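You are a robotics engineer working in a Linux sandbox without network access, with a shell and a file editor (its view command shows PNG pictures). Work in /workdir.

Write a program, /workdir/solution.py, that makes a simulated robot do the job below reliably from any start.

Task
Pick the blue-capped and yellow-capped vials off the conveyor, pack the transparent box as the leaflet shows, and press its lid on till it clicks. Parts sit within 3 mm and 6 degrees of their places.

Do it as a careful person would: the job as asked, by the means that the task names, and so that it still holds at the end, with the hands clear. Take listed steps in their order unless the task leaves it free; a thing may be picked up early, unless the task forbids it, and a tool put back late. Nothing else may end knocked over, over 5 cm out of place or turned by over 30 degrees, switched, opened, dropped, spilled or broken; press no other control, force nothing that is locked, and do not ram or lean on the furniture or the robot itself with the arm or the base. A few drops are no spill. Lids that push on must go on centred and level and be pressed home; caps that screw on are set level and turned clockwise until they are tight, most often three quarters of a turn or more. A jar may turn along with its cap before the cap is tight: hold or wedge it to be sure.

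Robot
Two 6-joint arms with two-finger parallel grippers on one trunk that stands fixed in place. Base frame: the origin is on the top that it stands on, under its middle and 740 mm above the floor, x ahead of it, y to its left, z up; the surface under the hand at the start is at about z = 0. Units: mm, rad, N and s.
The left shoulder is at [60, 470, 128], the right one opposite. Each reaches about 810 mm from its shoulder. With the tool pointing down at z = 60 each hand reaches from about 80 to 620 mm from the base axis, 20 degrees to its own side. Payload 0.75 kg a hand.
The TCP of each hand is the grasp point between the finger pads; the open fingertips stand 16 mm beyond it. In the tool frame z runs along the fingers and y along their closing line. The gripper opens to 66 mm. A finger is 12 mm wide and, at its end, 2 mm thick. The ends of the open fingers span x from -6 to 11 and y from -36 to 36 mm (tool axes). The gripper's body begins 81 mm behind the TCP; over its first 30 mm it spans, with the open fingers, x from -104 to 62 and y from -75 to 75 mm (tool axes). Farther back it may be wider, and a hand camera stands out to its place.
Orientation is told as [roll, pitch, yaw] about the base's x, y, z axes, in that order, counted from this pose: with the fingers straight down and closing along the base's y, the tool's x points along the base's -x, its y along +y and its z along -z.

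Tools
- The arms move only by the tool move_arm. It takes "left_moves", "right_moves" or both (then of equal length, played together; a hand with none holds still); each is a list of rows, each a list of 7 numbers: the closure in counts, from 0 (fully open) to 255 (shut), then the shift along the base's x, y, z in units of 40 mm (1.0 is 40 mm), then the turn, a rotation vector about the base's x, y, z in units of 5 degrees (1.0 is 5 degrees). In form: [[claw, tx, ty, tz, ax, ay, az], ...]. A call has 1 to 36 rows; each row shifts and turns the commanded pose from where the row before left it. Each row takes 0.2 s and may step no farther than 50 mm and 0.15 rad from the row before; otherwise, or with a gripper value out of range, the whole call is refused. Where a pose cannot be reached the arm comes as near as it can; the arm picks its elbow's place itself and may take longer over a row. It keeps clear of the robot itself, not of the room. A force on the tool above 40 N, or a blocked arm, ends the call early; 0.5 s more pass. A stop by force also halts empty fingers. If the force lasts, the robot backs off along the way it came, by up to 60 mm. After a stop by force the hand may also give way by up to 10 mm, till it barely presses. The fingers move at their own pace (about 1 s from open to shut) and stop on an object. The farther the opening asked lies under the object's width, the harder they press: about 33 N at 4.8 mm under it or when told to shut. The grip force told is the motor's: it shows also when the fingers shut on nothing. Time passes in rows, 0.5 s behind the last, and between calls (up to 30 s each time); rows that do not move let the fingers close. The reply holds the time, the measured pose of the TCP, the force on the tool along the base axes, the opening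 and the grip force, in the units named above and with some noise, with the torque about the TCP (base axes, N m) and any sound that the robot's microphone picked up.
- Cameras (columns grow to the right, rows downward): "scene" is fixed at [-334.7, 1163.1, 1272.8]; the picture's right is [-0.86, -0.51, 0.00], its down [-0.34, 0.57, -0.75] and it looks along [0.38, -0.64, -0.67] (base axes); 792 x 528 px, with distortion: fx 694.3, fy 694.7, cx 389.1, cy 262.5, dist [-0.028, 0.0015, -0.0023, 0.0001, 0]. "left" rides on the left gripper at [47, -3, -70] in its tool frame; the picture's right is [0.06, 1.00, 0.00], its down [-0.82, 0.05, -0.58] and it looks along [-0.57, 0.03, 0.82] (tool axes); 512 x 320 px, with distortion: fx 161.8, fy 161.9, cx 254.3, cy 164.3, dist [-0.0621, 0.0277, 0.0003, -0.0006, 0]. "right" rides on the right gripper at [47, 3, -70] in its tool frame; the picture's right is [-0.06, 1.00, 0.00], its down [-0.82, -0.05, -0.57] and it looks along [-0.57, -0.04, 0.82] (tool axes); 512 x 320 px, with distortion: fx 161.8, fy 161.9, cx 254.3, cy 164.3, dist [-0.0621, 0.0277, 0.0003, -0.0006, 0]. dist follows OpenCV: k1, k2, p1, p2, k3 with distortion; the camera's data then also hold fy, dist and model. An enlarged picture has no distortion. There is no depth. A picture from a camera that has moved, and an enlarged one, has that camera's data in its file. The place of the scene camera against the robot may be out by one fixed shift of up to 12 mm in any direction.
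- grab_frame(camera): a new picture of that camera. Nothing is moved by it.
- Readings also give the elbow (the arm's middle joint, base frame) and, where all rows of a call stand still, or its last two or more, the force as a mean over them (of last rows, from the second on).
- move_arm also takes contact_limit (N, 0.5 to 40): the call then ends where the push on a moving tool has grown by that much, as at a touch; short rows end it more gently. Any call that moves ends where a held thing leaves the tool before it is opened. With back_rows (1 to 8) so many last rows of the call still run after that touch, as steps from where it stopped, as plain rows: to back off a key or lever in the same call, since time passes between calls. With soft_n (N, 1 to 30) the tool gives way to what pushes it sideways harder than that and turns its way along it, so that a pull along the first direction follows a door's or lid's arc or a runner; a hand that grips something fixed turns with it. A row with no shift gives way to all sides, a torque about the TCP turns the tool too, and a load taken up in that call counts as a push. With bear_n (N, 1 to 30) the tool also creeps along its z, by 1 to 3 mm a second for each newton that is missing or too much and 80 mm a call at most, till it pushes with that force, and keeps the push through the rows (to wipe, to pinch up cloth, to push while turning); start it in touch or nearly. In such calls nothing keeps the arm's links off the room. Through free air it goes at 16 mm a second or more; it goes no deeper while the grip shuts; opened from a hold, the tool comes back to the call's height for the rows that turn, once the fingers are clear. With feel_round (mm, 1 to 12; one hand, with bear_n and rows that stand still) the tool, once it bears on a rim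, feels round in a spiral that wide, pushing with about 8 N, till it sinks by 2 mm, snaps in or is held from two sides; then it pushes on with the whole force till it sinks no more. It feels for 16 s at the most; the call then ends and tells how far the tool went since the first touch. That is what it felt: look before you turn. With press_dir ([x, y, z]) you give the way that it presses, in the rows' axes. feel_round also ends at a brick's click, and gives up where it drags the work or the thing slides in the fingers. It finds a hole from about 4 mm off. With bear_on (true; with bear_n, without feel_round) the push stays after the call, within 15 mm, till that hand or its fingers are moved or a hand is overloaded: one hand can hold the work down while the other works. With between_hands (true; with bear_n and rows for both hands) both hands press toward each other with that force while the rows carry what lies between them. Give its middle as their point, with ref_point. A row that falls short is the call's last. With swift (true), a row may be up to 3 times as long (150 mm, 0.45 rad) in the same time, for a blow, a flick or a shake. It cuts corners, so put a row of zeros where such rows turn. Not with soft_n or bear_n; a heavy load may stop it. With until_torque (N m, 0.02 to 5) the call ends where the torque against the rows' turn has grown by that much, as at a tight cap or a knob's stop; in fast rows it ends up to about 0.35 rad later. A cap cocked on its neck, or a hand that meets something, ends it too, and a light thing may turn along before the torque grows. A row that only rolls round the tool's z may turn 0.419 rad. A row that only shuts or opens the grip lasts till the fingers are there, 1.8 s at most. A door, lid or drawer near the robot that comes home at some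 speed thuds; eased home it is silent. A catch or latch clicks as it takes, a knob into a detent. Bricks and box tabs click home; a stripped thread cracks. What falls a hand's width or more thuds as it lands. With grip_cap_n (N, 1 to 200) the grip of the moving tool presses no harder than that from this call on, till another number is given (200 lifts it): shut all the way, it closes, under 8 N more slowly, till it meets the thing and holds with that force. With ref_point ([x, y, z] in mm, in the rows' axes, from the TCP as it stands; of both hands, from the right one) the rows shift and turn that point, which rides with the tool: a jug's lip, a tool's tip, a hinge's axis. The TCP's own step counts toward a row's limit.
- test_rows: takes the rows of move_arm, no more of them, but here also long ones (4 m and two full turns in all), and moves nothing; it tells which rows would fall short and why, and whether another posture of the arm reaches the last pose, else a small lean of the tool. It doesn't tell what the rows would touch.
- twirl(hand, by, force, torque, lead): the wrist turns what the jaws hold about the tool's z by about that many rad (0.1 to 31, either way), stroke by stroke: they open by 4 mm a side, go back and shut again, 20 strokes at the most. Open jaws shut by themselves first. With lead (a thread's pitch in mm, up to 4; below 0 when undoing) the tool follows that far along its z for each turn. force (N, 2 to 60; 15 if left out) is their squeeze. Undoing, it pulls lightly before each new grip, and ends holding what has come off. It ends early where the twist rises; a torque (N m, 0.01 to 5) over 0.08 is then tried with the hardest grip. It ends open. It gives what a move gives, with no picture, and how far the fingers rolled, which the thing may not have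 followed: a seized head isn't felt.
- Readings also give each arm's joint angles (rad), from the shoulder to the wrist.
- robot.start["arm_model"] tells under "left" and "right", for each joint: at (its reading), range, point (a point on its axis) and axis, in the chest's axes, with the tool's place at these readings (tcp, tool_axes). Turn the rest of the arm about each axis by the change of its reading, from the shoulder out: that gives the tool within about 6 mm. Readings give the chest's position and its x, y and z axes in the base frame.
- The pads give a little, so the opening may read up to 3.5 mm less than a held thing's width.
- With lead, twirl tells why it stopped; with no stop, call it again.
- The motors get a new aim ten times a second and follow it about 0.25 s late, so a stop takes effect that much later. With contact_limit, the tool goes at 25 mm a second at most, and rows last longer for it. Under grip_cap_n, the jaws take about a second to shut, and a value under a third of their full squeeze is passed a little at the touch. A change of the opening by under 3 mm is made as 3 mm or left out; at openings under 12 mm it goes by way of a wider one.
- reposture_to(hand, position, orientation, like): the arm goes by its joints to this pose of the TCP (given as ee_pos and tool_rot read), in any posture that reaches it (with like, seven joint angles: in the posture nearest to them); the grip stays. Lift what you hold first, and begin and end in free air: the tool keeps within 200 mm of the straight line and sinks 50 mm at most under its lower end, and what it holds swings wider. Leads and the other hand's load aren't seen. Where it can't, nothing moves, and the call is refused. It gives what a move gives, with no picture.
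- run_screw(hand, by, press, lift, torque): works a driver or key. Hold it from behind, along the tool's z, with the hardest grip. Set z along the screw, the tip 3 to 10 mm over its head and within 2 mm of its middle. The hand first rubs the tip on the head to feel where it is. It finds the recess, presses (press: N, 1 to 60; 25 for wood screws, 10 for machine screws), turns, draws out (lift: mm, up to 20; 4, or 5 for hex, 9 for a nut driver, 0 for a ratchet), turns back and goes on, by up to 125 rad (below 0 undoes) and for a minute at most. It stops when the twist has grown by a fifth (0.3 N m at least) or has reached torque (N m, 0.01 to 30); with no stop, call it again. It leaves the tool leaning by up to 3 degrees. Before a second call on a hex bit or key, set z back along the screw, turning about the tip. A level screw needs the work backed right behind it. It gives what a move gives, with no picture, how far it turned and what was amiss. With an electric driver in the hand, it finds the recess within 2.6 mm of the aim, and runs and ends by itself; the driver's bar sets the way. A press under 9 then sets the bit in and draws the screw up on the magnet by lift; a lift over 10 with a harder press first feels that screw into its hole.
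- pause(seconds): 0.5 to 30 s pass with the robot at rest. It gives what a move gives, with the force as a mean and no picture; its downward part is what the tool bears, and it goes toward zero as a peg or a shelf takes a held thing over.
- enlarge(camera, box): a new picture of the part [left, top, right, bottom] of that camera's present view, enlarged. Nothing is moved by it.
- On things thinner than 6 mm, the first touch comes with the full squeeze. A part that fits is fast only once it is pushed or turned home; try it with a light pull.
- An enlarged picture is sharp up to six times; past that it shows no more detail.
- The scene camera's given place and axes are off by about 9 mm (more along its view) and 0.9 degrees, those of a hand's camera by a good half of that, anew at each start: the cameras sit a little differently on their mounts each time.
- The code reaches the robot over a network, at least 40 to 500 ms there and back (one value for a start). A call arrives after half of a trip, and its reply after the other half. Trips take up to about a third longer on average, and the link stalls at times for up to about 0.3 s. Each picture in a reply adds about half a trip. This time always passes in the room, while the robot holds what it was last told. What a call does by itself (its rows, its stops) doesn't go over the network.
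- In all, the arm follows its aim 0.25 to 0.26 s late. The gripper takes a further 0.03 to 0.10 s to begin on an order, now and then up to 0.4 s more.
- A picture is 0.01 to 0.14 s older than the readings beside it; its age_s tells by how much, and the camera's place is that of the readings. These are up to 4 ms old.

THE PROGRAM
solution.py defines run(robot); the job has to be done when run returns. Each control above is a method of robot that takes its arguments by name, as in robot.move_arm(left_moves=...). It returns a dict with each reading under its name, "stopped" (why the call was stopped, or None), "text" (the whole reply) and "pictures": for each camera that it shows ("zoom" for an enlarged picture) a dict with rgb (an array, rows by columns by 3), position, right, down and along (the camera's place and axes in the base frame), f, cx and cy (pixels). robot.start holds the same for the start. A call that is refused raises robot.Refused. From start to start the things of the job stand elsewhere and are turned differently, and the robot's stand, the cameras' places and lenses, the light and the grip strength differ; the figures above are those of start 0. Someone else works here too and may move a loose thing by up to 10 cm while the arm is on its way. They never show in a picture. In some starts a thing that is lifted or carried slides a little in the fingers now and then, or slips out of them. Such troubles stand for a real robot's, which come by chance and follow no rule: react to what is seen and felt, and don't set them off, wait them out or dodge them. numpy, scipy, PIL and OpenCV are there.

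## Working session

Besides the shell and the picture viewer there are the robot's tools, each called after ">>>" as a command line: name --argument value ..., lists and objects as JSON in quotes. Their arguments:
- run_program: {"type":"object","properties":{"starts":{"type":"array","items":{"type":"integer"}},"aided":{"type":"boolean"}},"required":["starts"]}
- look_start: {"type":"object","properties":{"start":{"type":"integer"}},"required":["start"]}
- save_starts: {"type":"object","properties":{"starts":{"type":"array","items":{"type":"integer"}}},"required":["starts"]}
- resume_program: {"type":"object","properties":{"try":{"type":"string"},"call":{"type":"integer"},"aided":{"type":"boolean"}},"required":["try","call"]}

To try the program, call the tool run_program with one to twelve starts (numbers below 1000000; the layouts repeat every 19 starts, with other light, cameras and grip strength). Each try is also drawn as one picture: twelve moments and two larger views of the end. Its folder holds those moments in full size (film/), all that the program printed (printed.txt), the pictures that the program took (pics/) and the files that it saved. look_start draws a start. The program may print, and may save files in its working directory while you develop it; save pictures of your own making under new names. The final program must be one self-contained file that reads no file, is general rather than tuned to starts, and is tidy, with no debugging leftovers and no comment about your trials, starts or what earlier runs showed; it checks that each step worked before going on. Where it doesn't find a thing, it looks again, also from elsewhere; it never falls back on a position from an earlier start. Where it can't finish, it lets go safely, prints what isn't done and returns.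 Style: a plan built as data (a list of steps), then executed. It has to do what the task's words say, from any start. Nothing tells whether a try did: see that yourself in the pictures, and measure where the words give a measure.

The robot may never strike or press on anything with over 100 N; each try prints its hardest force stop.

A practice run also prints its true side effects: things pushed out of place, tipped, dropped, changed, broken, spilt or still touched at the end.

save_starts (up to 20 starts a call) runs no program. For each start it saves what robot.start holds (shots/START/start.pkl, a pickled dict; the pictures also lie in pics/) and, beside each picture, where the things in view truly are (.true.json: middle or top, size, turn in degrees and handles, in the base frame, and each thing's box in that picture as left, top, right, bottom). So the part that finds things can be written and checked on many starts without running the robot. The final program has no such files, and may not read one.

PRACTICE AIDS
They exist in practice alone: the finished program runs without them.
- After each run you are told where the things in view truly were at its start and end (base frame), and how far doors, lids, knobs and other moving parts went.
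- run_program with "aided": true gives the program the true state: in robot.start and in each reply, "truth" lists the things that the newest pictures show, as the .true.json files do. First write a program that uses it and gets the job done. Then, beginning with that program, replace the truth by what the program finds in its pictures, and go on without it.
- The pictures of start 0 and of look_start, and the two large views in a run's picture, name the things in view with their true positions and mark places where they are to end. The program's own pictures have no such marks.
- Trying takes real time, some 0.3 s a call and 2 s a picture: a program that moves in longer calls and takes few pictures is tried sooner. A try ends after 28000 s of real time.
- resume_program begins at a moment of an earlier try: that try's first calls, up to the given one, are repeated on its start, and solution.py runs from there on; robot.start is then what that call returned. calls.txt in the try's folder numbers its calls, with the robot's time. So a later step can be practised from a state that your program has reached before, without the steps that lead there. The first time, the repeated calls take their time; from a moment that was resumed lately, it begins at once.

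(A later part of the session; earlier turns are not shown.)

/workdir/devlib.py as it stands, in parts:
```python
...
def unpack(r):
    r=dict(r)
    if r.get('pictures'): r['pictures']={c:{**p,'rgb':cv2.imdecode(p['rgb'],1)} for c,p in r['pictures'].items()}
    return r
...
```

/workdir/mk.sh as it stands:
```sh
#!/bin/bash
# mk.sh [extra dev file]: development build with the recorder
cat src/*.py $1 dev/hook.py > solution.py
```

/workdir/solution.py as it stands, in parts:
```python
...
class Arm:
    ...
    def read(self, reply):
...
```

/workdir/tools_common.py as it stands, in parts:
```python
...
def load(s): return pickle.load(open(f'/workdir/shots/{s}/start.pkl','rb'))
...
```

>>> save_starts --starts '[300,301,302,303,304,305,306,307,308,309,310,311,312,313,314,315,316,317,318,208]'

```text
shots/300: start.pkl, pics/000_scene.true.json, pics/000_right.true.json, pics/000_left.true.json
shots/301: start.pkl, pics/000_scene.true.json, pics/000_right.true.json, pics/000_left.true.json
shots/302: start.pkl, pics/000_scene.true.json, pics/000_right.true.json, pics/000_left.true.json
shots/303: start.pkl, pics/000_scene.true.json, pics/000_right.true.json, pics/000_left.true.json
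shots/304: start.pkl, pics/000_scene.true.json, pics/000_right.true.json, pics/000_left.true.json
shots/305: start.pkl, pics/000_scene.true.json, pics/000_right.true.json, pics/000_left.true.json
shots/306: start.pkl, pics/000_scene.true.json, pics/000_right.true.json, pics/000_left.true.json
shots/307: start.pkl, pics/000_scene.true.json, pics/000_right.true.json, pics/000_left.true.json
shots/308: start.pkl, pics/000_scene.true.json, pics/000_right.true.json, pics/000_left.true.json
shots/309: start.pkl, pics/000_scene.true.json, pics/000_right.true.json, pics/000_left.true.json
shots/310: start.pkl, pics/000_scene.true.json, pics/000_right.true.json, pics/000_left.true.json
shots/311: start.pkl, pics/000_scene.true.json, pics/000_right.true.json, pics/000_left.true.json
shots/312: start.pkl, pics/000_scene.true.json, pics/000_right.true.json, pics/000_left.true.json
shots/313: start.pkl, pics/000_scene.true.json, pics/000_right.true.json, pics/000_left.true.json
shots/314: start.pkl, pics/000_scene.true.json, pics/000_right.true.json, pics/000_left.true.json
shots/315: start.pkl, pics/000_scene.true.json, pics/000_right.true.json, pics/000_left.true.json
shots/316: start.pkl, pics/000_scene.true.json, pics/000_right.true.json, pics/000_left.true.json
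shots/317: start.pkl, pics/000_scene.true.json, pics/000_right.true.json, pics/000_left.true.json
shots/318: start.pkl, pics/000_scene.true.json, pics/000_right.true.json, pics/000_left.true.json
shots/208: start.pkl, pics/000_scene.true.json, pics/000_right.true.json, pics/000_left.true.json
```

```bash
cd /workdir && ls shots | tr '\n' ' '; ls shots/300 shots/300/pics; cat tools_common.py view.py
```

```text
0 1 10 11 12 13 14 15 16 17 18 2 208 3 300 301 302 303 304 305 306 307 308 309 310 311 312 313 314 315 316 317 318 4 5 6 7 8 9 shots/300:
pics
start.pkl

shots/300/pics:
000_left.json
000_left.png
000_left.true.json
000_right.json
000_right.png
000_right.true.json
000_scene.json
000_scene.png
000_scene.true.json
import pickle, json, numpy as np, cv2
def load(s): return pickle.load(open(f'/workdir/shots/{s}/start.pkl','rb'))
def truth(s):
    out={}
    L=[]
    for c in ('scene','left','right'):
        for t in json.load(open(f'/workdir/shots/{s}/pics/000_{c}.true.json'))['things']:
            k=(t['name'],tuple(t['centre']))
            if k not in out: out[k]=t
    return list(out.values())
import pickle,sys,numpy as np,cv2
def sheet(ims,cols=3,out='tmp/v.png',labels=None):
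    h=max(i.shape[0] for i in ims); w=max(i.shape[1] for i in ims)
    rows=(len(ims)+cols-1)//cols
    S=np.zeros((rows*h,cols*w,3),np.uint8)
    for k,i in enumerate(ims):
        y,x=k//cols*h,k%cols*w
        S[y:y+i.shape[0],x:x+i.shape[1]]=i if i.ndim==3 else i[:,:,None]
        if labels: cv2.putText(S,str(labels[k]),(x+3,y+14),0,0.45,(255,255,0),1)
    cv2.imwrite(out,S[:,:,::-1])
if __name__=='__main__':
    L=pickle.load(open(sys.argv[1]+'/log.pkl','rb'))
    idx=eval(sys.argv[2]) if len(sys.argv)>2 else range(len(L))
    sheet([L[i]['pic']['rgb'] for i in idx],int(sys.argv[3]) if len(sys.argv)>3 else 3,labels=[f"{i} {L[i]['tag']}" for i in idx])
```

```bash
cd /workdir && cat > cams.py <<'E'
from devlib import *
import os
def metrics(p):
    im=np.float32(p['rgb']); g=im.mean(2)
    top=im[:130]; gt=g[:130]
    fing=np.r_[g[235:300,:25].ravel(),g[235:300,-25:].ravel()]
    hp=g-cv2.GaussianBlur(g,(0,0),1.5); noise=1.48*np.median(np.abs(hp[:130]))
    # sharpness on the fingers' outer edge
    G=np.hypot(cv2.Sobel(g,cv2.CV_32F,1,0),cv2.Sobel(g,cv2.CV_32F,0,1)); g2=cv2.GaussianBlur(g,(0,0),2); G2=np.hypot(cv2.Sobel(g2,cv2.CV_32F,1,0),cv2.Sobel(g2,cv2.CV_32F,0,1))
    m=(G2>np.percentile(G2,97)); sharp=np.percentile(G[m],80)/np.percentile(G2[m],80)
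    sat=im.max(2)-im.min(2); k=(g>60)&(g<240); rb=np.median(np.log((im[...,0]+1)/(im[...,2]+1))[k]); gm=np.median(np.log((im[...,1]+1)**2/(im[...,0]+1)/(im[...,2]+1))[k])/2
    return np.median(gt),g.mean(),np.median(fing),(g>250).mean()*100,noise,sharp,rb*100,gm*100
rows={}
for d in sorted(glob.glob('/workdir/runs/*/rec.pkl')):
    n=int(d.split('/')[-2].split('start')[1])
    if (n,'l') in rows: continue
    st=pickle.load(open(d,'rb'))[0]
    if st['time']>0: continue
    st=unpack(st)
    for s in ('left','right'): rows[n,s[0]]=(1,*metrics(st['pictures'][s]))
for d in glob.glob('/workdir/shots/*'):
    n=int(d.split('/')[-1])
    if (n,'l') in rows: continue
    st=load(n)
    for s in ('left','right'): rows[n,s[0]]=(0,*metrics(st['pictures'][s]))
K=list(rows); M=np.array([rows[k] for k in K]); print(len(K),'run',int(M[:,0].sum()))
for j,name in enumerate('table mean finger clip noise sharp red-blue green'.split(),1):
    o=np.argsort(M[:,j]); f=lambda i:'%d%s%s %.2f'%(*K[i],'*' if M[i,0] else '',M[i,j])
    print('%-8s'%name,'med %.2f'%np.median(M[:,j]),'| low',', '.join(f(i) for i in o[:6]),'| high',', '.join(f(i) for i in o[::-1][:6]))
print(np.array(rows[208,'l']),np.array(rows[208,'r']))
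E
python cams.py
```

```text
172 run 116
table    med 124.33 | low 10l 86.67, 124l* 90.00, 200l* 95.00, 127r* 96.67, 311l 97.00, 200r* 98.33 | high 208l* 175.67, 12r 163.00, 128l* 163.00, 210r* 160.67, 5l 157.67, 126r* 157.67
mean     med 109.59 | low 10l 82.01, 127r* 85.60, 132l* 87.73, 311l 88.80, 107l* 89.08, 108l* 89.23 | high 208l* 145.16, 120l* 137.45, 12r 137.25, 5l 137.09, 126r* 133.44, 1r 132.93
finger   med 43.00 | low 108l* 26.33, 207l* 26.33, 2l* 27.00, 136l* 27.33, 10l 27.33, 115l* 28.00 | high 1r 227.33, 316r 224.00, 155r* 212.67, 202r* 205.00, 5l 204.00, 105r* 203.67
clip     med 0.01 | low 18l* 0.00, 18r* 0.00, 11l* 0.00, 15l* 0.00, 2r* 0.00, 15r* 0.00 | high 104r* 9.94, 312l 9.55, 208l* 8.02, 12r 7.40, 120l* 7.33, 1r 6.96
noise    med 1.63 | low 203r* 0.83, 303l 0.84, 201r* 0.86, 306l 0.88, 17r 0.88, 110r* 0.89 | high 200r* 3.55, 310l 3.37, 101r* 3.32, 10r 3.29, 121l* 3.28, 6r* 3.14
sharp    med 2.16 | low 116r* 1.69, 201r* 1.70, 9l 1.76, 17l 1.77, 302r 1.77, 307l 1.79 | high 7l* 2.72, 310r 2.69, 318r 2.61, 102r* 2.61, 105l* 2.60, 105r* 2.60
red-blue med -11.50 | low 8l* -30.59, 101r* -24.97, 5l -24.27, 8r* -24.19, 4r* -23.59, 302r -22.78 | high 113r* 11.05, 111r* 5.41, 300l 2.58, 132l* 2.02, 110l* 1.45, 12l 1.27
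green    med 2.84 | low 8l* -2.44, 112l* -0.22, 2r* 0.00, 100l* 0.00, 203r* 0.06, 311r 0.10 | high 301l 6.20, 301r 5.57, 125l* 5.45, 304r 5.43, 309r 5.37, 118l* 5.13
[  1.   175.67 145.16  75.33   8.02   1.07   2.   -12.04   3.64] [  1.   131.   118.3  195.17   2.     2.11   2.08 -12.9    3.1 ]
```

>>> save_starts --starts '[319,320,321,322,323,324,325,326,327,328,329,330,331,332,333,334,335,336,337,338]'

```text
shots/319: start.pkl, pics/000_scene.true.json, pics/000_right.true.json, pics/000_left.true.json
shots/320: start.pkl, pics/000_scene.true.json, pics/000_right.true.json, pics/000_left.true.json
shots/321: start.pkl, pics/000_scene.true.json, pics/000_right.true.json, pics/000_left.true.json
shots/322: start.pkl, pics/000_scene.true.json, pics/000_right.true.json, pics/000_left.true.json
shots/323: start.pkl, pics/000_scene.true.json, pics/000_right.true.json, pics/000_left.true.json
shots/324: start.pkl, pics/000_scene.true.json, pics/000_right.true.json, pics/000_left.true.json
shots/325: start.pkl, pics/000_scene.true.json, pics/000_right.true.json, pics/000_left.true.json
shots/326: start.pkl, pics/000_scene.true.json, pics/000_right.true.json, pics/000_left.true.json
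shots/327: start.pkl, pics/000_scene.true.json, pics/000_right.true.json, pics/000_left.true.json
shots/328: start.pkl, pics/000_scene.true.json, pics/000_right.true.json, pics/000_left.true.json
shots/329: start.pkl, pics/000_scene.true.json, pics/000_right.true.json, pics/000_left.true.json
shots/330: start.pkl, pics/000_scene.true.json, pics/000_right.true.json, pics/000_left.true.json
shots/331: start.pkl, pics/000_scene.true.json, pics/000_right.true.json, pics/000_left.true.json
shots/332: start.pkl, pics/000_scene.true.json, pics/000_right.true.json, pics/000_left.true.json
shots/333: start.pkl, pics/000_scene.true.json, pics/000_right.true.json, pics/000_left.true.json
shots/334: start.pkl, pics/000_scene.true.json, pics/000_right.true.json, pics/000_left.true.json
shots/335: start.pkl, pics/000_scene.true.json, pics/000_right.true.json, pics/000_left.true.json
shots/336: start.pkl, pics/000_scene.true.json, pics/000_right.true.json, pics/000_left.true.json
shots/337: start.pkl, pics/000_scene.true.json, pics/000_right.true.json, pics/000_left.true.json
shots/338: start.pkl, pics/000_scene.true.json, pics/000_right.true.json, pics/000_left.true.json
```

>>> save_starts --starts '[339,340,341,342,343,344,345,346,347,348,349,350,351,352,353,354,355,356,357,358]'

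```text
shots/339: start.pkl, pics/000_scene.true.json, pics/000_right.true.json, pics/000_left.true.json
shots/340: start.pkl, pics/000_scene.true.json, pics/000_right.true.json, pics/000_left.true.json
shots/341: start.pkl, pics/000_scene.true.json, pics/000_right.true.json, pics/000_left.true.json
shots/342: start.pkl, pics/000_scene.true.json, pics/000_right.true.json, pics/000_left.true.json
shots/343: start.pkl, pics/000_scene.true.json, pics/000_right.true.json, pics/000_left.true.json
shots/344: start.pkl, pics/000_scene.true.json, pics/000_right.true.json, pics/000_left.true.json
shots/345: start.pkl, pics/000_scene.true.json, pics/000_right.true.json, pics/000_left.true.json
shots/346: start.pkl, pics/000_scene.true.json, pics/000_right.true.json, pics/000_left.true.json
shots/347: start.pkl, pics/000_scene.true.json, pics/000_right.true.json, pics/000_left.true.json
shots/348: start.pkl, pics/000_scene.true.json, pics/000_right.true.json, pics/000_left.true.json
shots/349: start.pkl, pics/000_scene.true.json, pics/000_right.true.json, pics/000_left.true.json
shots/350: start.pkl, pics/000_scene.true.json, pics/000_right.true.json, pics/000_left.true.json
shots/351: start.pkl, pics/000_scene.true.json, pics/000_right.true.json, pics/000_left.true.json
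shots/352: start.pkl, pics/000_scene.true.json, pics/000_right.true.json, pics/000_left.true.json
shots/353: start.pkl, pics/000_scene.true.json, pics/000_right.true.json, pics/000_left.true.json
shots/354: start.pkl, pics/000_scene.true.json, pics/000_right.true.json, pics/000_left.true.json
shots/355: start.pkl, pics/000_scene.true.json, pics/000_right.true.json, pics/000_left.true.json
shots/356: start.pkl, pics/000_scene.true.json, pics/000_right.true.json, pics/000_left.true.json
shots/357: start.pkl, pics/000_scene.true.json, pics/000_right.true.json, pics/000_left.true.json
shots/358: start.pkl, pics/000_scene.true.json, pics/000_right.true.json, pics/000_left.true.json
```

>>> save_starts --starts '[359,360,361,362,363,364,365,366,367,368,369,370,371,372,373,374,375,376,377,378]'

```text
shots/359: start.pkl, pics/000_scene.true.json, pics/000_right.true.json, pics/000_left.true.json
shots/360: start.pkl, pics/000_scene.true.json, pics/000_right.true.json, pics/000_left.true.json
shots/361: start.pkl, pics/000_scene.true.json, pics/000_right.true.json, pics/000_left.true.json
shots/362: start.pkl, pics/000_scene.true.json, pics/000_right.true.json, pics/000_left.true.json
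shots/363: start.pkl, pics/000_scene.true.json, pics/000_right.true.json, pics/000_left.true.json
shots/364: start.pkl, pics/000_scene.true.json, pics/000_right.true.json, pics/000_left.true.json
shots/365: start.pkl, pics/000_scene.true.json, pics/000_right.true.json, pics/000_left.true.json
shots/366: start.pkl, pics/000_scene.true.json, pics/000_right.true.json, pics/000_left.true.json
shots/367: start.pkl, pics/000_scene.true.json, pics/000_right.true.json, pics/000_left.true.json
shots/368: start.pkl, pics/000_scene.true.json, pics/000_right.true.json, pics/000_left.true.json
shots/369: start.pkl, pics/000_scene.true.json, pics/000_right.true.json, pics/000_left.true.json
shots/370: start.pkl, pics/000_scene.true.json, pics/000_right.true.json, pics/000_left.true.json
shots/371: start.pkl, pics/000_scene.true.json, pics/000_right.true.json, pics/000_left.true.json
shots/372: start.pkl, pics/000_scene.true.json, pics/000_right.true.json, pics/000_left.true.json
shots/373: start.pkl, pics/000_scene.true.json, pics/000_right.true.json, pics/000_left.true.json
shots/374: start.pkl, pics/000_scene.true.json, pics/000_right.true.json, pics/000_left.true.json
shots/375: start.pkl, pics/000_scene.true.json, pics/000_right.true.json, pics/000_left.true.json
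shots/376: start.pkl, pics/000_scene.true.json, pics/000_right.true.json, pics/000_left.true.json
shots/377: start.pkl, pics/000_scene.true.json, pics/000_right.true.json, pics/000_left.true.json
shots/378: start.pkl, pics/000_scene.true.json, pics/000_right.true.json, pics/000_left.true.json
```

>>> save_starts --starts '[379,380,381,382,383,384,385,386,387,388,389,390,391,392,393,394,395,396,397,398]'

```text
shots/379: start.pkl, pics/000_scene.true.json, pics/000_right.true.json, pics/000_left.true.json
shots/380: start.pkl, pics/000_scene.true.json, pics/000_right.true.json, pics/000_left.true.json
shots/381: start.pkl, pics/000_scene.true.json, pics/000_right.true.json, pics/000_left.true.json
shots/382: start.pkl, pics/000_scene.true.json, pics/000_right.true.json, pics/000_left.true.json
shots/383: start.pkl, pics/000_scene.true.json, pics/000_right.true.json, pics/000_left.true.json
shots/384: start.pkl, pics/000_scene.true.json, pics/000_right.true.json, pics/000_left.true.json
shots/385: start.pkl, pics/000_scene.true.json, pics/000_right.true.json, pics/000_left.true.json
shots/386: start.pkl, pics/000_scene.true.json, pics/000_right.true.json, pics/000_left.true.json
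shots/387: start.pkl, pics/000_scene.true.json, pics/000_right.true.json, pics/000_left.true.json
shots/388: start.pkl, pics/000_scene.true.json, pics/000_right.true.json, pics/000_left.true.json
shots/389: start.pkl, pics/000_scene.true.json, pics/000_right.true.json, pics/000_left.true.json
shots/390: start.pkl, pics/000_scene.true.json, pics/000_right.true.json, pics/000_left.true.json
shots/391: start.pkl, pics/000_scene.true.json, pics/000_right.true.json, pics/000_left.true.json
shots/392: start.pkl, pics/000_scene.true.json, pics/000_right.true.json, pics/000_left.true.json
shots/393: start.pkl, pics/000_scene.true.json, pics/000_right.true.json, pics/000_left.true.json
shots/394: start.pkl, pics/000_scene.true.json, pics/000_right.true.json, pics/000_left.true.json
shots/395: start.pkl, pics/000_scene.true.json, pics/000_right.true.json, pics/000_left.true.json
shots/396: start.pkl, pics/000_scene.true.json, pics/000_right.true.json, pics/000_left.true.json
shots/397: start.pkl, pics/000_scene.true.json, pics/000_right.true.json, pics/000_left.true.json
shots/398: start.pkl, pics/000_scene.true.json, pics/000_right.true.json, pics/000_left.true.json
```

```bash
cd /workdir && python cams.py
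```

```text
332 run 116
table    med 124.17 | low 10l 86.67, 349l 87.00, 124l* 90.00, 333r 91.00, 331l 93.00, 333l 95.00 | high 208l* 175.67, 388l 170.33, 128l* 163.00, 12r 163.00, 210r* 160.67, 373l 158.00
mean     med 108.78 | low 10l 82.01, 331l 82.46, 382l 84.91, 127r* 85.60, 349l 86.59, 132l* 87.73 | high 388l 145.37, 208l* 145.16, 350l 137.45, 120l* 137.45, 12r 137.25, 5l 137.09
finger   med 44.00 | low 382l 20.33, 338l 21.67, 320l 24.33, 378l 26.00, 108l* 26.33, 207l* 26.33 | high 1r 227.33, 316r 224.00, 155r* 212.67, 388l 207.67, 202r* 205.00, 5l 204.00
clip     med 0.00 | low 16l 0.00, 16r 0.00, 309l 0.00, 18l* 0.00, 339l 0.00, 397r 0.00 | high 388l 11.12, 104r* 9.94, 312l 9.55, 208l* 8.02, 377r 7.59, 12r 7.40
noise    med 1.63 | low 327l 0.79, 355r 0.79, 360l 0.80, 358r 0.81, 328r 0.82, 372r 0.83 | high 371r 3.93, 352l 3.86, 329r 3.61, 200r* 3.55, 310l 3.37, 101r* 3.32
sharp    med 2.15 | low 391r 1.67, 342r 1.68, 365r 1.68, 116r* 1.69, 201r* 1.70, 379r 1.73 | high 7l* 2.72, 310r 2.69, 318r 2.61, 102r* 2.61, 342l 2.60, 105l* 2.60
red-blue med -11.10 | low 398r -33.05, 8l* -30.59, 327r -29.25, 378l -28.77, 320r -27.93, 355r -25.24 | high 113r* 11.05, 111r* 5.41, 351l 4.08, 300l 2.58, 345l 2.28, 132l* 2.02
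green    med 2.94 | low 8l* -2.44, 369r -0.86, 396r -0.35, 333r -0.30, 382r -0.25, 112l* -0.22 | high 337l 6.43, 301l 6.20, 320r 6.05, 346r 5.93, 301r 5.57, 125l* 5.45
[  1.   175.67 145.16  75.33   8.02   1.07   2.   -12.04   3.64] [  1.   131.   118.3  195.17   2.     2.11   2.08 -12.9    3.1 ]
```

```bash
cd /workdir && ./mk.sh && rm -rf old/src_027 && cp -r src old/src_027 && python -c "import ast;ast.parse(open('solution.py').read())"
```

```text
(no output)
```

>>> run_program --starts '[208,388,12,349,333,331,371,352,398,320,378,391]'

```text
start 208: the program ran to its end; ended at 749 s after 450 calls; force stops 0; side effects: none; picture: runs/032_start208/film.png
truly, at the start (base frame, mm): vial insert middle [127.0, 235.0, 19.0], turned -65.0 degrees; blue-capped sample vial middle [435.0, 325.0, 74.0], turned -102.0 degrees; blue-capped sample vial middle [436.0, 265.0, 74.0], turned -87.0 degrees; yellow-capped solvent vial middle [421.0, 383.0, 74.0], turned -111.0 degrees; blue-capped sample vial middle [432.0, 152.0, 74.0], turned -117.0 degrees; blue-capped sample vial middle [421.0, 82.0, 74.0], turned 57.0 degrees; yellow-capped solvent vial middle [429.0, 33.0, 74.0], turned -91.0 degrees; blue-capped sample vial middle [426.0, -26.0, 74.0], turned -84.0 degrees; blue-capped sample vial middle [434.0, -146.0, 74.0], turned -117.0 degrees; yellow-capped solvent vial middle [434.0, -207.0, 74.0], turned -138.0 degrees; blue-capped sample vial middle [428.0, -278.0, 74.0], turned -89.0 degrees; blue-capped sample vial middle [427.0, -325.0, 74.0], turned -108.0 degrees; yellow-capped solvent vial middle [428.0, -387.0, 74.0], turned -125.0 degrees; desiccant canister middle [297.0, -186.0, 16.0], turned 4.0 degrees; transparent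 lid middle [267.0, -340.0, 16.0], turned 151.0 degrees; red-capped sample vial middle [434.0, -84.0, 74.0], turned -134.0 degrees
truly, at the end (base frame, mm): vial insert middle [273.0, -26.0, 23.0], turned -90.0 degrees; blue-capped sample vial middle [313.0, 60.0, 31.0], turned -177.0 degrees; blue-capped sample vial middle [231.0, 19.0, 31.0], turned -72.0 degrees; yellow-capped solvent vial middle [273.0, 19.0, 31.0], turned -157.0 degrees; blue-capped sample vial middle [231.0, 60.0, 31.0], turned -164.0 degrees; blue-capped sample vial middle [313.0, 19.0, 31.0], turned 72.0 degrees; yellow-capped solvent vial middle [273.0, 59.0, 31.0], turned -77.0 degrees; blue-capped sample vial middle [313.0, -72.0, 31.0], turned -99.0 degrees; blue-capped sample vial middle [231.0, -113.0, 31.0], turned -74.0 degrees; yellow-capped solvent vial middle [272.0, -113.0, 31.0], turned -94.0 degrees; blue-capped sample vial middle [231.0, -72.0, 31.0], turned -106.0 degrees; blue-capped sample vial middle [313.0, -113.0, 31.0], turned -48.0 degrees; yellow-capped solvent vial middle [272.0, -71.0, 31.0], turned -80.0 degrees; desiccant canister middle [272.0, -27.0, 38.0], turned 18.0 degrees; transparent lid middle [274.0, -26.0, 72.0], turned -90.0 degrees; red-capped sample vial middle [434.0, -84.0, 74.0], turned -134.0 degrees
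real 609 s, cpu 57 s, calls 450, pictures 136

start 388: the program ran to its end; ended at 800 s after 453 calls; force stops 0; side effects: none; picture: runs/032_start388/film.png
truly, at the start (base frame, mm): vial insert middle [159.0, 291.0, 19.0], turned 29.0 degrees; blue-capped sample vial middle [385.0, 456.0, 74.0], turned 102.0 degrees; blue-capped sample vial middle [371.0, 352.0, 74.0], turned -156.0 degrees; yellow-capped solvent vial middle [390.0, 266.0, 74.0], turned 79.0 degrees; blue-capped sample vial middle [380.0, 407.0, 74.0], turned -15.0 degrees; blue-capped sample vial middle [385.0, 145.0, 74.0], turned -50.0 degrees; yellow-capped solvent vial middle [379.0, 83.0, 74.0], turned -91.0 degrees; blue-capped sample vial middle [376.0, 24.0, 74.0], turned -84.0 degrees; blue-capped sample vial middle [384.0, -96.0, 74.0], turned -117.0 degrees; yellow-capped solvent vial middle [389.0, -141.0, 74.0], turned 9.0 degrees; blue-capped sample vial middle [375.0, -203.0, 74.0], turned -88.0 degrees; blue-capped sample vial middle [377.0, -275.0, 74.0], turned -108.0 degrees; yellow-capped solvent vial middle [382.0, -395.0, 74.0], turned -83.0 degrees; desiccant canister middle [115.0, -69.0, 16.0], turned -60.0 degrees; transparent lid middle [106.0, -274.0, 16.0], turned -25.0 degrees; red-capped sample vial middle [384.0, -34.0, 74.0], turned -134.0 degrees
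truly, at the end (base frame, mm): vial insert middle [224.0, 26.0, 23.0], turned 90.0 degrees; blue-capped sample vial middle [182.0, 72.0, 31.0], turned 87.0 degrees; blue-capped sample vial middle [182.0, -18.0, 31.0], turned -157.0 degrees; yellow-capped solvent vial middle [224.0, 72.0, 31.0], turned 33.0 degrees; blue-capped sample vial middle [265.0, 71.0, 31.0], turned 0.0 degrees; blue-capped sample vial middle [183.0, 113.0, 31.0], turned -98.0 degrees; yellow-capped solvent vial middle [225.0, 112.0, 31.0], turned -136.0 degrees; blue-capped sample vial middle [265.0, 112.0, 31.0], turned -71.0 degrees; blue-capped sample vial middle [264.0, -60.0, 31.0], turned -87.0 degrees; yellow-capped solvent vial middle [224.0, -60.0, 31.0], turned 54.0 degrees; blue-capped sample vial middle [182.0, -60.0, 31.0], turned -44.0 degrees; blue-capped sample vial middle [264.0, -19.0, 31.0], turned -108.0 degrees; yellow-capped solvent vial middle [224.0, -20.0, 31.0], turned -24.0 degrees; desiccant canister middle [224.0, 25.0, 38.0], turned -76.0 degrees; transparent lid middle [225.0, 26.0, 72.0], turned -90.0 degrees
real 657 s, cpu 59 s, calls 453, pictures 138

start 12: the program ran to its end; ended at 807 s after 460 calls; force stops 0; side effects: none; picture: runs/032_start12/film.png
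truly, at the start (base frame, mm): vial insert middle [274.0, 366.0, 19.0], turned -179.0 degrees; blue-capped sample vial middle [440.0, 397.0, 74.0], turned 173.0 degrees; blue-capped sample vial middle [428.0, 511.0, 74.0], turned -13.0 degrees; yellow-capped solvent vial middle [426.0, 315.0, 74.0], turned -135.0 degrees; blue-capped sample vial middle [425.0, 266.0, 74.0], turned 143.0 degrees; blue-capped sample vial middle [424.0, 205.0, 74.0], turned -52.0 degrees; yellow-capped solvent vial middle [429.0, 133.0, 74.0], turned -91.0 degrees; blue-capped sample vial middle [430.0, 90.0, 74.0], turned -82.0 degrees; blue-capped sample vial middle [434.0, -46.0, 74.0], turned -117.0 degrees; yellow-capped solvent vial middle [439.0, -363.0, 74.0], turned -120.0 degrees; blue-capped sample vial middle [429.0, -152.0, 74.0], turned -92.0 degrees; blue-capped sample vial middle [427.0, -225.0, 74.0], turned -108.0 degrees; yellow-capped solvent vial middle [428.0, -287.0, 74.0], turned -125.0 degrees; desiccant canister middle [522.0, -36.0, 16.0], turned 13.0 degrees; transparent lid middle [206.0, -254.0, 16.0], turned -166.0 degrees; red-capped sample vial middle [434.0, 16.0, 74.0], turned -134.0 degrees
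truly, at the end (base frame, mm): vial insert middle [275.0, 77.0, 23.0], turned 90.0 degrees; blue-capped sample vial middle [315.0, 163.0, 31.0], turned 114.0 degrees; blue-capped sample vial middle [233.0, 163.0, 31.0], turned -102.0 degrees; yellow-capped solvent vial middle [274.0, 122.0, 31.0], turned -164.0 degrees; blue-capped sample vial middle [315.0, 122.0, 31.0], turned 173.0 degrees; blue-capped sample vial middle [233.0, 121.0, 31.0], turned -37.0 degrees; yellow-capped solvent vial middle [274.0, 163.0, 31.0], turned -136.0 degrees; blue-capped sample vial middle [315.0, 33.0, 31.0], turned -67.0 degrees; blue-capped sample vial middle [316.0, -10.0, 31.0], turned -177.0 degrees; yellow-capped solvent vial middle [275.0, 32.0, 31.0], turned -60.0 degrees; blue-capped sample vial middle [235.0, 31.0, 31.0], turned -122.0 degrees; blue-capped sample vial middle [235.0, -10.0, 31.0], turned -48.0 degrees; yellow-capped solvent vial middle [276.0, -10.0, 31.0], turned -64.0 degrees; desiccant canister middle [274.0, 77.0, 38.0], turned 59.0 degrees; transparent lid middle [276.0, 76.0, 72.0], turned -90.0 degrees
real 652 s, cpu 55 s, calls 460, pictures 140

start 349: the program ran to its end; ended at 1072 s after 498 calls; force stops 0; side effects: none; picture: runs/032_start349/film.png
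truly, at the start (base frame, mm): vial insert middle [161.0, 274.0, 19.0], turned -144.0 degrees; blue-capped sample vial middle [335.0, 366.0, 74.0], turned 0.0 degrees; blue-capped sample vial middle [339.0, 291.0, 74.0], turned 116.0 degrees; yellow-capped solvent vial middle [325.0, 215.0, 74.0], turned -135.0 degrees; blue-capped sample vial middle [332.0, 152.0, 74.0], turned -117.0 degrees; blue-capped sample vial middle [335.0, 95.0, 74.0], turned -50.0 degrees; yellow-capped solvent vial middle [329.0, 33.0, 74.0], turned -91.0 degrees; blue-capped sample vial middle [328.0, -31.0, 74.0], turned -94.0 degrees; blue-capped sample vial middle [334.0, -146.0, 74.0], turned -117.0 degrees; yellow-capped solvent vial middle [334.0, -207.0, 74.0], turned -138.0 degrees; blue-capped sample vial middle [325.0, -266.0, 74.0], turned -90.0 degrees; blue-capped sample vial middle [327.0, -325.0, 74.0], turned -108.0 degrees; yellow-capped solvent vial middle [328.0, -387.0, 74.0], turned -125.0 degrees; desiccant canister middle [414.0, -354.0, 16.0], turned 123.0 degrees; transparent lid middle [205.0, -272.0, 16.0], turned 9.0 degrees; red-capped sample vial middle [334.0, -84.0, 74.0], turned -134.0 degrees
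truly, at the end (base frame, mm): vial insert middle [174.0, -24.0, 23.0], turned -90.0 degrees; blue-capped sample vial middle [132.0, 20.0, 31.0], turned -2.0 degrees; blue-capped sample vial middle [215.0, 63.0, 31.0], turned 56.0 degrees; yellow-capped solvent vial middle [173.0, 62.0, 31.0], turned 180.0 degrees; blue-capped sample vial middle [214.0, 22.0, 31.0], turned -87.0 degrees; blue-capped sample vial middle [132.0, 62.0, 31.0], turned -79.0 degrees; yellow-capped solvent vial middle [173.0, 21.0, 31.0], turned -106.0 degrees; blue-capped sample vial middle [132.0, -111.0, 31.0], turned -50.0 degrees; blue-capped sample vial middle [215.0, -70.0, 31.0], turned -136.0 degrees; yellow-capped solvent vial middle [174.0, -111.0, 31.0], turned -109.0 degrees; blue-capped sample vial middle [132.0, -71.0, 31.0], turned -106.0 degrees; blue-capped sample vial middle [216.0, -110.0, 31.0], turned -63.0 degrees; yellow-capped solvent vial middle [174.0, -70.0, 31.0], turned -66.0 degrees; desiccant canister middle [174.0, -25.0, 38.0], turned -178.0 degrees; transparent lid middle [174.0, -24.0, 72.0], turned 90.0 degrees; red-capped sample vial middle [334.0, -84.0, 74.0], turned -134.0 degrees
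real 803 s, cpu 72 s, calls 498, pictures 156

start 333: the program ran to its end; ended at 838 s after 466 calls; force stops 0; side effects: none; picture: runs/032_start333/film.png
truly, at the start (base frame, mm): vial insert middle [130.0, 285.0, 19.0], turned 149.0 degrees; blue-capped sample vial middle [322.0, 323.0, 74.0], turned 51.0 degrees; blue-capped sample vial middle [336.0, 374.0, 74.0], turned -55.0 degrees; yellow-capped solvent vial middle [325.0, 215.0, 74.0], turned -135.0 degrees; blue-capped sample vial middle [332.0, 152.0, 74.0], turned -117.0 degrees; blue-capped sample vial middle [335.0, 95.0, 74.0], turned -50.0 degrees; yellow-capped solvent vial middle [329.0, 33.0, 74.0], turned -91.0 degrees; blue-capped sample vial middle [328.0, -15.0, 74.0], turned -98.0 degrees; blue-capped sample vial middle [334.0, -146.0, 74.0], turned -117.0 degrees; yellow-capped solvent vial middle [334.0, -207.0, 74.0], turned -138.0 degrees; blue-capped sample vial middle [324.0, -254.0, 74.0], turned 2.0 degrees; blue-capped sample vial middle [330.0, -456.0, 74.0], turned -53.0 degrees; yellow-capped solvent vial middle [328.0, -387.0, 74.0], turned -125.0 degrees; desiccant canister middle [264.0, -179.0, 16.0], turned -143.0 degrees; transparent lid middle [92.0, -272.0, 16.0], turned -166.0 degrees; red-capped sample vial middle [334.0, -84.0, 74.0], turned -134.0 degrees
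truly, at the end (base frame, mm): vial insert middle [173.0, -24.0, 23.0], turned 90.0 degrees; blue-capped sample vial middle [214.0, 63.0, 31.0], turned 5.0 degrees; blue-capped sample vial middle [132.0, 63.0, 31.0], turned -40.0 degrees; yellow-capped solvent vial middle [172.0, 63.0, 31.0], turned 179.0 degrees; blue-capped sample vial middle [131.0, 22.0, 31.0], turned -87.0 degrees; blue-capped sample vial middle [213.0, 21.0, 31.0], turned -19.0 degrees; yellow-capped solvent vial middle [172.0, 21.0, 31.0], turned -109.0 degrees; blue-capped sample vial middle [132.0, -110.0, 31.0], turned -144.0 degrees; blue-capped sample vial middle [214.0, -111.0, 31.0], turned -73.0 degrees; yellow-capped solvent vial middle [172.0, -70.0, 31.0], turned -112.0 degrees; blue-capped sample vial middle [131.0, -69.0, 31.0], turned -43.0 degrees; blue-capped sample vial middle [213.0, -69.0, 31.0], turned -26.0 degrees; yellow-capped solvent vial middle [173.0, -110.0, 31.0], turned -51.0 degrees; desiccant canister middle [173.0, -25.0, 38.0], turned -114.0 degrees; transparent lid middle [174.0, -24.0, 72.0], turned -90.0 degrees; red-capped sample vial middle [334.0, -84.0, 74.0], turned -134.0 degrees
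real 663 s, cpu 62 s, calls 466, pictures 139

start 331: the program ran to its end; ended at 735 s after 442 calls; force stops 0; side effects: none; picture: runs/032_start331/film.png
truly, at the start (base frame, mm): vial insert middle [159.0, 291.0, 19.0], turned 29.0 degrees; blue-capped sample vial middle [385.0, 456.0, 74.0], turned 102.0 degrees; blue-capped sample vial middle [371.0, 352.0, 74.0], turned -156.0 degrees; yellow-capped solvent vial middle [390.0, 266.0, 74.0], turned 79.0 degrees; blue-capped sample vial middle [380.0, 407.0, 74.0], turned -15.0 degrees; blue-capped sample vial middle [385.0, 145.0, 74.0], turned -50.0 degrees; yellow-capped solvent vial middle [379.0, 83.0, 74.0], turned -91.0 degrees; blue-capped sample vial middle [376.0, 24.0, 74.0], turned -84.0 degrees; blue-capped sample vial middle [384.0, -96.0, 74.0], turned -117.0 degrees; yellow-capped solvent vial middle [389.0, -141.0, 74.0], turned 9.0 degrees; blue-capped sample vial middle [375.0, -203.0, 74.0], turned -88.0 degrees; blue-capped sample vial middle [377.0, -275.0, 74.0], turned -108.0 degrees; yellow-capped solvent vial middle [382.0, -395.0, 74.0], turned -83.0 degrees; desiccant canister middle [115.0, -69.0, 16.0], turned -60.0 degrees; transparent lid middle [106.0, -274.0, 16.0], turned -25.0 degrees; red-capped sample vial middle [384.0, -34.0, 74.0], turned -134.0 degrees
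truly, at the end (base frame, mm): vial insert middle [224.0, 24.0, 23.0], turned 89.0 degrees; blue-capped sample vial middle [183.0, 70.0, 31.0], turned 86.0 degrees; blue-capped sample vial middle [182.0, -20.0, 31.0], turned -160.0 degrees; yellow-capped solvent vial middle [224.0, 70.0, 31.0], turned 45.0 degrees; blue-capped sample vial middle [264.0, 68.0, 31.0], turned -16.0 degrees; blue-capped sample vial middle [183.0, 111.0, 31.0], turned -96.0 degrees; yellow-capped solvent vial middle [224.0, 111.0, 31.0], turned -136.0 degrees; blue-capped sample vial middle [266.0, 109.0, 31.0], turned -70.0 degrees; blue-capped sample vial middle [264.0, -63.0, 31.0], turned -87.0 degrees; yellow-capped solvent vial middle [223.0, -63.0, 31.0], turned 53.0 degrees; blue-capped sample vial middle [182.0, -63.0, 31.0], turned -134.0 degrees; blue-capped sample vial middle [264.0, -21.0, 31.0], turned -109.0 degrees; yellow-capped solvent vial middle [223.0, -21.0, 31.0], turned -25.0 degrees; desiccant canister middle [224.0, 23.0, 38.0], turned -78.0 degrees; transparent lid middle [224.0, 24.0, 72.0], turned -90.0 degrees
real 641 s, cpu 63 s, calls 442, pictures 136

start 371: the program ran to its end; ended at 883 s after 444 calls; force stops 0; side effects: none; picture: runs/032_start371/film.png
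truly, at the start (base frame, mm): vial insert middle [130.0, 285.0, 19.0], turned 149.0 degrees; blue-capped sample vial middle [322.0, 323.0, 74.0], turned 51.0 degrees; blue-capped sample vial middle [336.0, 374.0, 74.0], turned -55.0 degrees; yellow-capped solvent vial middle [325.0, 215.0, 74.0], turned -135.0 degrees; blue-capped sample vial middle [332.0, 152.0, 74.0], turned -117.0 degrees; blue-capped sample vial middle [335.0, 95.0, 74.0], turned -50.0 degrees; yellow-capped solvent vial middle [329.0, 33.0, 74.0], turned -91.0 degrees; blue-capped sample vial middle [328.0, -15.0, 74.0], turned -98.0 degrees; blue-capped sample vial middle [334.0, -146.0, 74.0], turned -117.0 degrees; yellow-capped solvent vial middle [334.0, -207.0, 74.0], turned -138.0 degrees; blue-capped sample vial middle [324.0, -254.0, 74.0], turned 2.0 degrees; blue-capped sample vial middle [330.0, -456.0, 74.0], turned -53.0 degrees; yellow-capped solvent vial middle [328.0, -387.0, 74.0], turned -125.0 degrees; desiccant canister middle [264.0, -179.0, 16.0], turned -143.0 degrees; transparent lid middle [92.0, -272.0, 16.0], turned -166.0 degrees; red-capped sample vial middle [334.0, -84.0, 74.0], turned -134.0 degrees
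truly, at the end (base frame, mm): vial insert middle [174.0, -23.0, 23.0], turned 90.0 degrees; blue-capped sample vial middle [214.0, 64.0, 31.0], turned -9.0 degrees; blue-capped sample vial middle [215.0, 23.0, 31.0], turned -55.0 degrees; yellow-capped solvent vial middle [175.0, 64.0, 31.0], turned 179.0 degrees; blue-capped sample vial middle [133.0, 23.0, 31.0], turned -87.0 degrees; blue-capped sample vial middle [133.0, 64.0, 31.0], turned -81.0 degrees; yellow-capped solvent vial middle [174.0, 23.0, 31.0], turned -106.0 degrees; blue-capped sample vial middle [132.0, -107.0, 31.0], turned -145.0 degrees; blue-capped sample vial middle [215.0, -109.0, 31.0], turned -77.0 degrees; yellow-capped solvent vial middle [174.0, -68.0, 31.0], turned -108.0 degrees; blue-capped sample vial middle [133.0, -67.0, 31.0], turned -28.0 degrees; blue-capped sample vial middle [214.0, -68.0, 31.0], turned -39.0 degrees; yellow-capped solvent vial middle [174.0, -109.0, 31.0], turned -51.0 degrees; desiccant canister middle [175.0, -22.0, 38.0], turned -113.0 degrees; transparent lid middle [175.0, -24.0, 72.0], turned -90.0 degrees; red-capped sample vial middle [334.0, -84.0, 74.0], turned -134.0 degrees
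real 674 s, cpu 61 s, calls 444, pictures 136

start 352: the program ran to its end; ended at 738 s after 458 calls; force stops 0; side effects: none; picture: runs/032_start352/film.png
truly, at the start (base frame, mm): vial insert middle [130.0, 285.0, 19.0], turned 149.0 degrees; blue-capped sample vial middle [322.0, 323.0, 74.0], turned 51.0 degrees; blue-capped sample vial middle [336.0, 374.0, 74.0], turned -55.0 degrees; yellow-capped solvent vial middle [325.0, 215.0, 74.0], turned -135.0 degrees; blue-capped sample vial middle [332.0, 152.0, 74.0], turned -117.0 degrees; blue-capped sample vial middle [335.0, 95.0, 74.0], turned -50.0 degrees; yellow-capped solvent vial middle [329.0, 33.0, 74.0], turned -91.0 degrees; blue-capped sample vial middle [328.0, -15.0, 74.0], turned -98.0 degrees; blue-capped sample vial middle [334.0, -146.0, 74.0], turned -117.0 degrees; yellow-capped solvent vial middle [334.0, -207.0, 74.0], turned -138.0 degrees; blue-capped sample vial middle [324.0, -254.0, 74.0], turned 2.0 degrees; blue-capped sample vial middle [330.0, -456.0, 74.0], turned -53.0 degrees; yellow-capped solvent vial middle [328.0, -387.0, 74.0], turned -125.0 degrees; desiccant canister middle [264.0, -179.0, 16.0], turned -143.0 degrees; transparent lid middle [92.0, -272.0, 16.0], turned -166.0 degrees; red-capped sample vial middle [334.0, -84.0, 74.0], turned -134.0 degrees
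truly, at the end (base frame, mm): vial insert middle [175.0, -23.0, 23.0], turned 90.0 degrees; blue-capped sample vial middle [216.0, 64.0, 31.0], turned -10.0 degrees; blue-capped sample vial middle [215.0, 23.0, 31.0], turned -55.0 degrees; yellow-capped solvent vial middle [176.0, 64.0, 31.0], turned 179.0 degrees; blue-capped sample vial middle [134.0, 23.0, 31.0], turned -87.0 degrees; blue-capped sample vial middle [134.0, 64.0, 31.0], turned -80.0 degrees; yellow-capped solvent vial middle [176.0, 23.0, 31.0], turned -107.0 degrees; blue-capped sample vial middle [135.0, -109.0, 31.0], turned -143.0 degrees; blue-capped sample vial middle [217.0, -108.0, 31.0], turned -87.0 degrees; yellow-capped solvent vial middle [174.0, -68.0, 31.0], turned -112.0 degrees; blue-capped sample vial middle [134.0, -68.0, 31.0], turned -43.0 degrees; blue-capped sample vial middle [216.0, -68.0, 31.0], turned -25.0 degrees; yellow-capped solvent vial middle [176.0, -110.0, 31.0], turned -51.0 degrees; desiccant canister middle [176.0, -23.0, 38.0], turned -114.0 degrees; transparent lid middle [174.0, -24.0, 72.0], turned -90.0 degrees; red-capped sample vial middle [334.0, -84.0, 74.0], turned -134.0 degrees
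real 612 s, cpu 62 s, calls 458, pictures 141

start 398: the program ran to its end; ended at 818 s after 448 calls; force stops 0; side effects: none; picture: runs/032_start398/film.png
truly, at the start (base frame, mm): vial insert middle [127.0, 235.0, 19.0], turned -65.0 degrees; blue-capped sample vial middle [435.0, 325.0, 74.0], turned -102.0 degrees; blue-capped sample vial middle [436.0, 265.0, 74.0], turned -87.0 degrees; yellow-capped solvent vial middle [421.0, 383.0, 74.0], turned -111.0 degrees; blue-capped sample vial middle [432.0, 152.0, 74.0], turned -117.0 degrees; blue-capped sample vial middle [421.0, 82.0, 74.0], turned 57.0 degrees; yellow-capped solvent vial middle [429.0, 33.0, 74.0], turned -91.0 degrees; blue-capped sample vial middle [426.0, -26.0, 74.0], turned -84.0 degrees; blue-capped sample vial middle [434.0, -146.0, 74.0], turned -117.0 degrees; yellow-capped solvent vial middle [434.0, -207.0, 74.0], turned -138.0 degrees; blue-capped sample vial middle [428.0, -278.0, 74.0], turned -89.0 degrees; blue-capped sample vial middle [427.0, -325.0, 74.0], turned -108.0 degrees; yellow-capped solvent vial middle [428.0, -387.0, 74.0], turned -125.0 degrees; desiccant canister middle [297.0, -186.0, 16.0], turned 4.0 degrees; transparent lid middle [267.0, -340.0, 16.0], turned 151.0 degrees; red-capped sample vial middle [434.0, -84.0, 74.0], turned -134.0 degrees
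truly, at the end (base frame, mm): vial insert middle [273.0, -23.0, 23.0], turned -90.0 degrees; blue-capped sample vial middle [313.0, 62.0, 31.0], turned -87.0 degrees; blue-capped sample vial middle [232.0, 23.0, 31.0], turned -72.0 degrees; yellow-capped solvent vial middle [272.0, 22.0, 31.0], turned -160.0 degrees; blue-capped sample vial middle [232.0, 64.0, 31.0], turned -177.0 degrees; blue-capped sample vial middle [313.0, 22.0, 31.0], turned 71.0 degrees; yellow-capped solvent vial middle [272.0, 63.0, 31.0], turned -136.0 degrees; blue-capped sample vial middle [314.0, -68.0, 31.0], turned -100.0 degrees; blue-capped sample vial middle [231.0, -110.0, 31.0], turned -75.0 degrees; yellow-capped solvent vial middle [273.0, -110.0, 31.0], turned -94.0 degrees; blue-capped sample vial middle [232.0, -68.0, 31.0], turned -104.0 degrees; blue-capped sample vial middle [313.0, -110.0, 31.0], turned -34.0 degrees; yellow-capped solvent vial middle [273.0, -69.0, 31.0], turned -82.0 degrees; desiccant canister middle [273.0, -23.0, 38.0], turned 19.0 degrees; transparent lid middle [274.0, -24.0, 72.0], turned -90.0 degrees; red-capped sample vial middle [434.0, -84.0, 74.0], turned -134.0 degrees
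real 638 s, cpu 58 s, calls 448, pictures 136

start 320: the program ran to its end; ended at 884 s after 458 calls; force stops 0; side effects: none; picture: runs/032_start320/film.png
truly, at the start (base frame, mm): vial insert middle [292.0, 389.0, 19.0], turned 84.0 degrees; blue-capped sample vial middle [438.0, 463.0, 74.0], turned -98.0 degrees; blue-capped sample vial middle [426.0, 376.0, 74.0], turned -102.0 degrees; yellow-capped solvent vial middle [426.0, 315.0, 74.0], turned -135.0 degrees; blue-capped sample vial middle [424.0, 269.0, 74.0], turned -137.0 degrees; blue-capped sample vial middle [435.0, 195.0, 74.0], turned -50.0 degrees; yellow-capped solvent vial middle [429.0, 133.0, 74.0], turned -91.0 degrees; blue-capped sample vial middle [426.0, 74.0, 74.0], turned -84.0 degrees; blue-capped sample vial middle [434.0, -46.0, 74.0], turned -117.0 degrees; yellow-capped solvent vial middle [434.0, -107.0, 74.0], turned -138.0 degrees; blue-capped sample vial middle [430.0, -347.0, 74.0], turned 45.0 degrees; blue-capped sample vial middle [440.0, -235.0, 74.0], turned -176.0 degrees; yellow-capped solvent vial middle [428.0, -287.0, 74.0], turned -125.0 degrees; desiccant canister middle [271.0, -94.0, 16.0], turned -74.0 degrees; transparent lid middle [171.0, -246.0, 16.0], turned 149.0 degrees; red-capped sample vial middle [434.0, 16.0, 74.0], turned -134.0 degrees
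truly, at the end (base frame, mm): vial insert middle [275.0, 77.0, 23.0], turned 90.0 degrees; blue-capped sample vial middle [233.0, 123.0, 31.0], turned -113.0 degrees; blue-capped sample vial middle [315.0, 123.0, 31.0], turned -117.0 degrees; yellow-capped solvent vial middle [275.0, 123.0, 31.0], turned -165.0 degrees; blue-capped sample vial middle [317.0, 162.0, 31.0], turned 165.0 degrees; blue-capped sample vial middle [315.0, 32.0, 31.0], turned -51.0 degrees; yellow-capped solvent vial middle [275.0, 164.0, 31.0], turned -137.0 degrees; blue-capped sample vial middle [235.0, 164.0, 31.0], turned -144.0 degrees; blue-capped sample vial middle [316.0, -10.0, 31.0], turned -88.0 degrees; yellow-capped solvent vial middle [274.0, 33.0, 31.0], turned -109.0 degrees; blue-capped sample vial middle [233.0, -9.0, 31.0], turned 30.0 degrees; blue-capped sample vial middle [233.0, 32.0, 31.0], turned 169.0 degrees; yellow-capped solvent vial middle [273.0, -9.0, 31.0], turned -65.0 degrees; desiccant canister middle [275.0, 77.0, 38.0], turned -59.0 degrees; transparent lid middle [274.0, 76.0, 72.0], turned 90.0 degrees
real 695 s, cpu 56 s, calls 458, pictures 138

start 378: the program ran to its end; ended at 818 s after 499 calls; force stops 0; side effects: none; picture: runs/032_start378/film.png
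truly, at the start (base frame, mm): vial insert middle [243.0, 459.0, 19.0], turned -124.0 degrees; blue-capped sample vial middle [438.0, 492.0, 74.0], turned -82.0 degrees; blue-capped sample vial middle [420.0, 418.0, 74.0], turned 28.0 degrees; yellow-capped solvent vial middle [425.0, 366.0, 74.0], turned -135.0 degrees; blue-capped sample vial middle [432.0, 302.0, 74.0], turned -117.0 degrees; blue-capped sample vial middle [438.0, 257.0, 74.0], turned 77.0 degrees; yellow-capped solvent vial middle [429.0, 183.0, 74.0], turned -91.0 degrees; blue-capped sample vial middle [432.0, 113.0, 74.0], turned -92.0 degrees; blue-capped sample vial middle [421.0, 1.0, 74.0], turned 124.0 degrees; yellow-capped solvent vial middle [434.0, -57.0, 74.0], turned -138.0 degrees; blue-capped sample vial middle [436.0, -129.0, 74.0], turned -91.0 degrees; blue-capped sample vial middle [427.0, -175.0, 74.0], turned -108.0 degrees; yellow-capped solvent vial middle [420.0, -242.0, 74.0], turned 54.0 degrees; desiccant canister middle [62.0, 138.0, 16.0], turned -164.0 degrees; transparent lid middle [156.0, -262.0, 16.0], turned -69.0 degrees; large transparent box middle [275.0, 125.0, 31.0], turned -90.0 degrees
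truly, at the end (base frame, mm): vial insert middle [274.0, 127.0, 23.0], turned -90.0 degrees; blue-capped sample vial middle [315.0, 172.0, 31.0], turned -98.0 degrees; blue-capped sample vial middle [315.0, 83.0, 31.0], turned 13.0 degrees; yellow-capped solvent vial middle [274.0, 173.0, 31.0], turned 179.0 degrees; blue-capped sample vial middle [233.0, 214.0, 31.0], turned -86.0 degrees; blue-capped sample vial middle [233.0, 82.0, 31.0], turned 107.0 degrees; yellow-capped solvent vial middle [274.0, 214.0, 31.0], turned -136.0 degrees; blue-capped sample vial middle [315.0, 214.0, 31.0], turned -123.0 degrees; blue-capped sample vial middle [233.0, 173.0, 31.0], turned 64.0 degrees; yellow-capped solvent vial middle [275.0, 81.0, 31.0], turned -109.0 degrees; blue-capped sample vial middle [315.0, 42.0, 31.0], turned -62.0 degrees; blue-capped sample vial middle [234.0, 41.0, 31.0], turned -62.0 degrees; yellow-capped solvent vial middle [275.0, 41.0, 31.0], turned 114.0 degrees; desiccant canister middle [273.0, 128.0, 38.0], turned -134.0 degrees; transparent lid middle [276.0, 126.0, 72.0], turned -90.0 degrees; large transparent box middle [276.0, 126.0, 31.0], turned -90.0 degrees
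real 673 s, cpu 62 s, calls 499, pictures 150

start 391: the program ran to its end; ended at 790 s after 455 calls; force stops 0; side effects: none; picture: runs/032_start391/film.png
truly, at the start (base frame, mm): vial insert middle [195.0, 297.0, 19.0], turned 10.0 degrees; blue-capped sample vial middle [436.0, 406.0, 74.0], turned -88.0 degrees; blue-capped sample vial middle [439.0, 324.0, 74.0], turned 95.0 degrees; yellow-capped solvent vial middle [426.0, 265.0, 74.0], turned -135.0 degrees; blue-capped sample vial middle [435.0, 222.0, 74.0], turned 2.0 degrees; blue-capped sample vial middle [435.0, 145.0, 74.0], turned -50.0 degrees; yellow-capped solvent vial middle [429.0, 83.0, 74.0], turned -91.0 degrees; blue-capped sample vial middle [425.0, 14.0, 74.0], turned -88.0 degrees; blue-capped sample vial middle [434.0, -96.0, 74.0], turned -117.0 degrees; yellow-capped solvent vial middle [434.0, -157.0, 74.0], turned -138.0 degrees; blue-capped sample vial middle [432.0, -222.0, 74.0], turned -90.0 degrees; blue-capped sample vial middle [431.0, -395.0, 74.0], turned -3.0 degrees; yellow-capped solvent vial middle [428.0, -337.0, 74.0], turned -125.0 degrees; desiccant canister middle [379.0, 32.0, 16.0], turned -115.0 degrees; transparent lid middle [143.0, -256.0, 16.0], turned -48.0 degrees; red-capped sample vial middle [434.0, -34.0, 74.0], turned -134.0 degrees
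truly, at the end (base frame, mm): vial insert middle [273.0, 24.0, 23.0], turned -90.0 degrees; blue-capped sample vial middle [313.0, 68.0, 31.0], turned -88.0 degrees; blue-capped sample vial middle [231.0, 111.0, 31.0], turned 20.0 degrees; yellow-capped solvent vial middle [272.0, 70.0, 31.0], turned -164.0 degrees; blue-capped sample vial middle [231.0, 68.0, 31.0], turned 18.0 degrees; blue-capped sample vial middle [314.0, 111.0, 31.0], turned -96.0 degrees; yellow-capped solvent vial middle [272.0, 111.0, 31.0], turned -135.0 degrees; blue-capped sample vial middle [314.0, -22.0, 31.0], turned -72.0 degrees; blue-capped sample vial middle [313.0, -62.0, 31.0], turned -87.0 degrees; yellow-capped solvent vial middle [273.0, -61.0, 31.0], turned -109.0 degrees; blue-capped sample vial middle [231.0, -63.0, 31.0], turned -121.0 degrees; blue-capped sample vial middle [231.0, -22.0, 31.0], turned -17.0 degrees; yellow-capped solvent vial middle [272.0, -21.0, 31.0], turned -81.0 degrees; desiccant canister middle [272.0, 23.0, 38.0], turned -176.0 degrees; transparent lid middle [274.0, 25.0, 72.0], turned -90.0 degrees
real 621 s, cpu 58 s, calls 455, pictures 139
```

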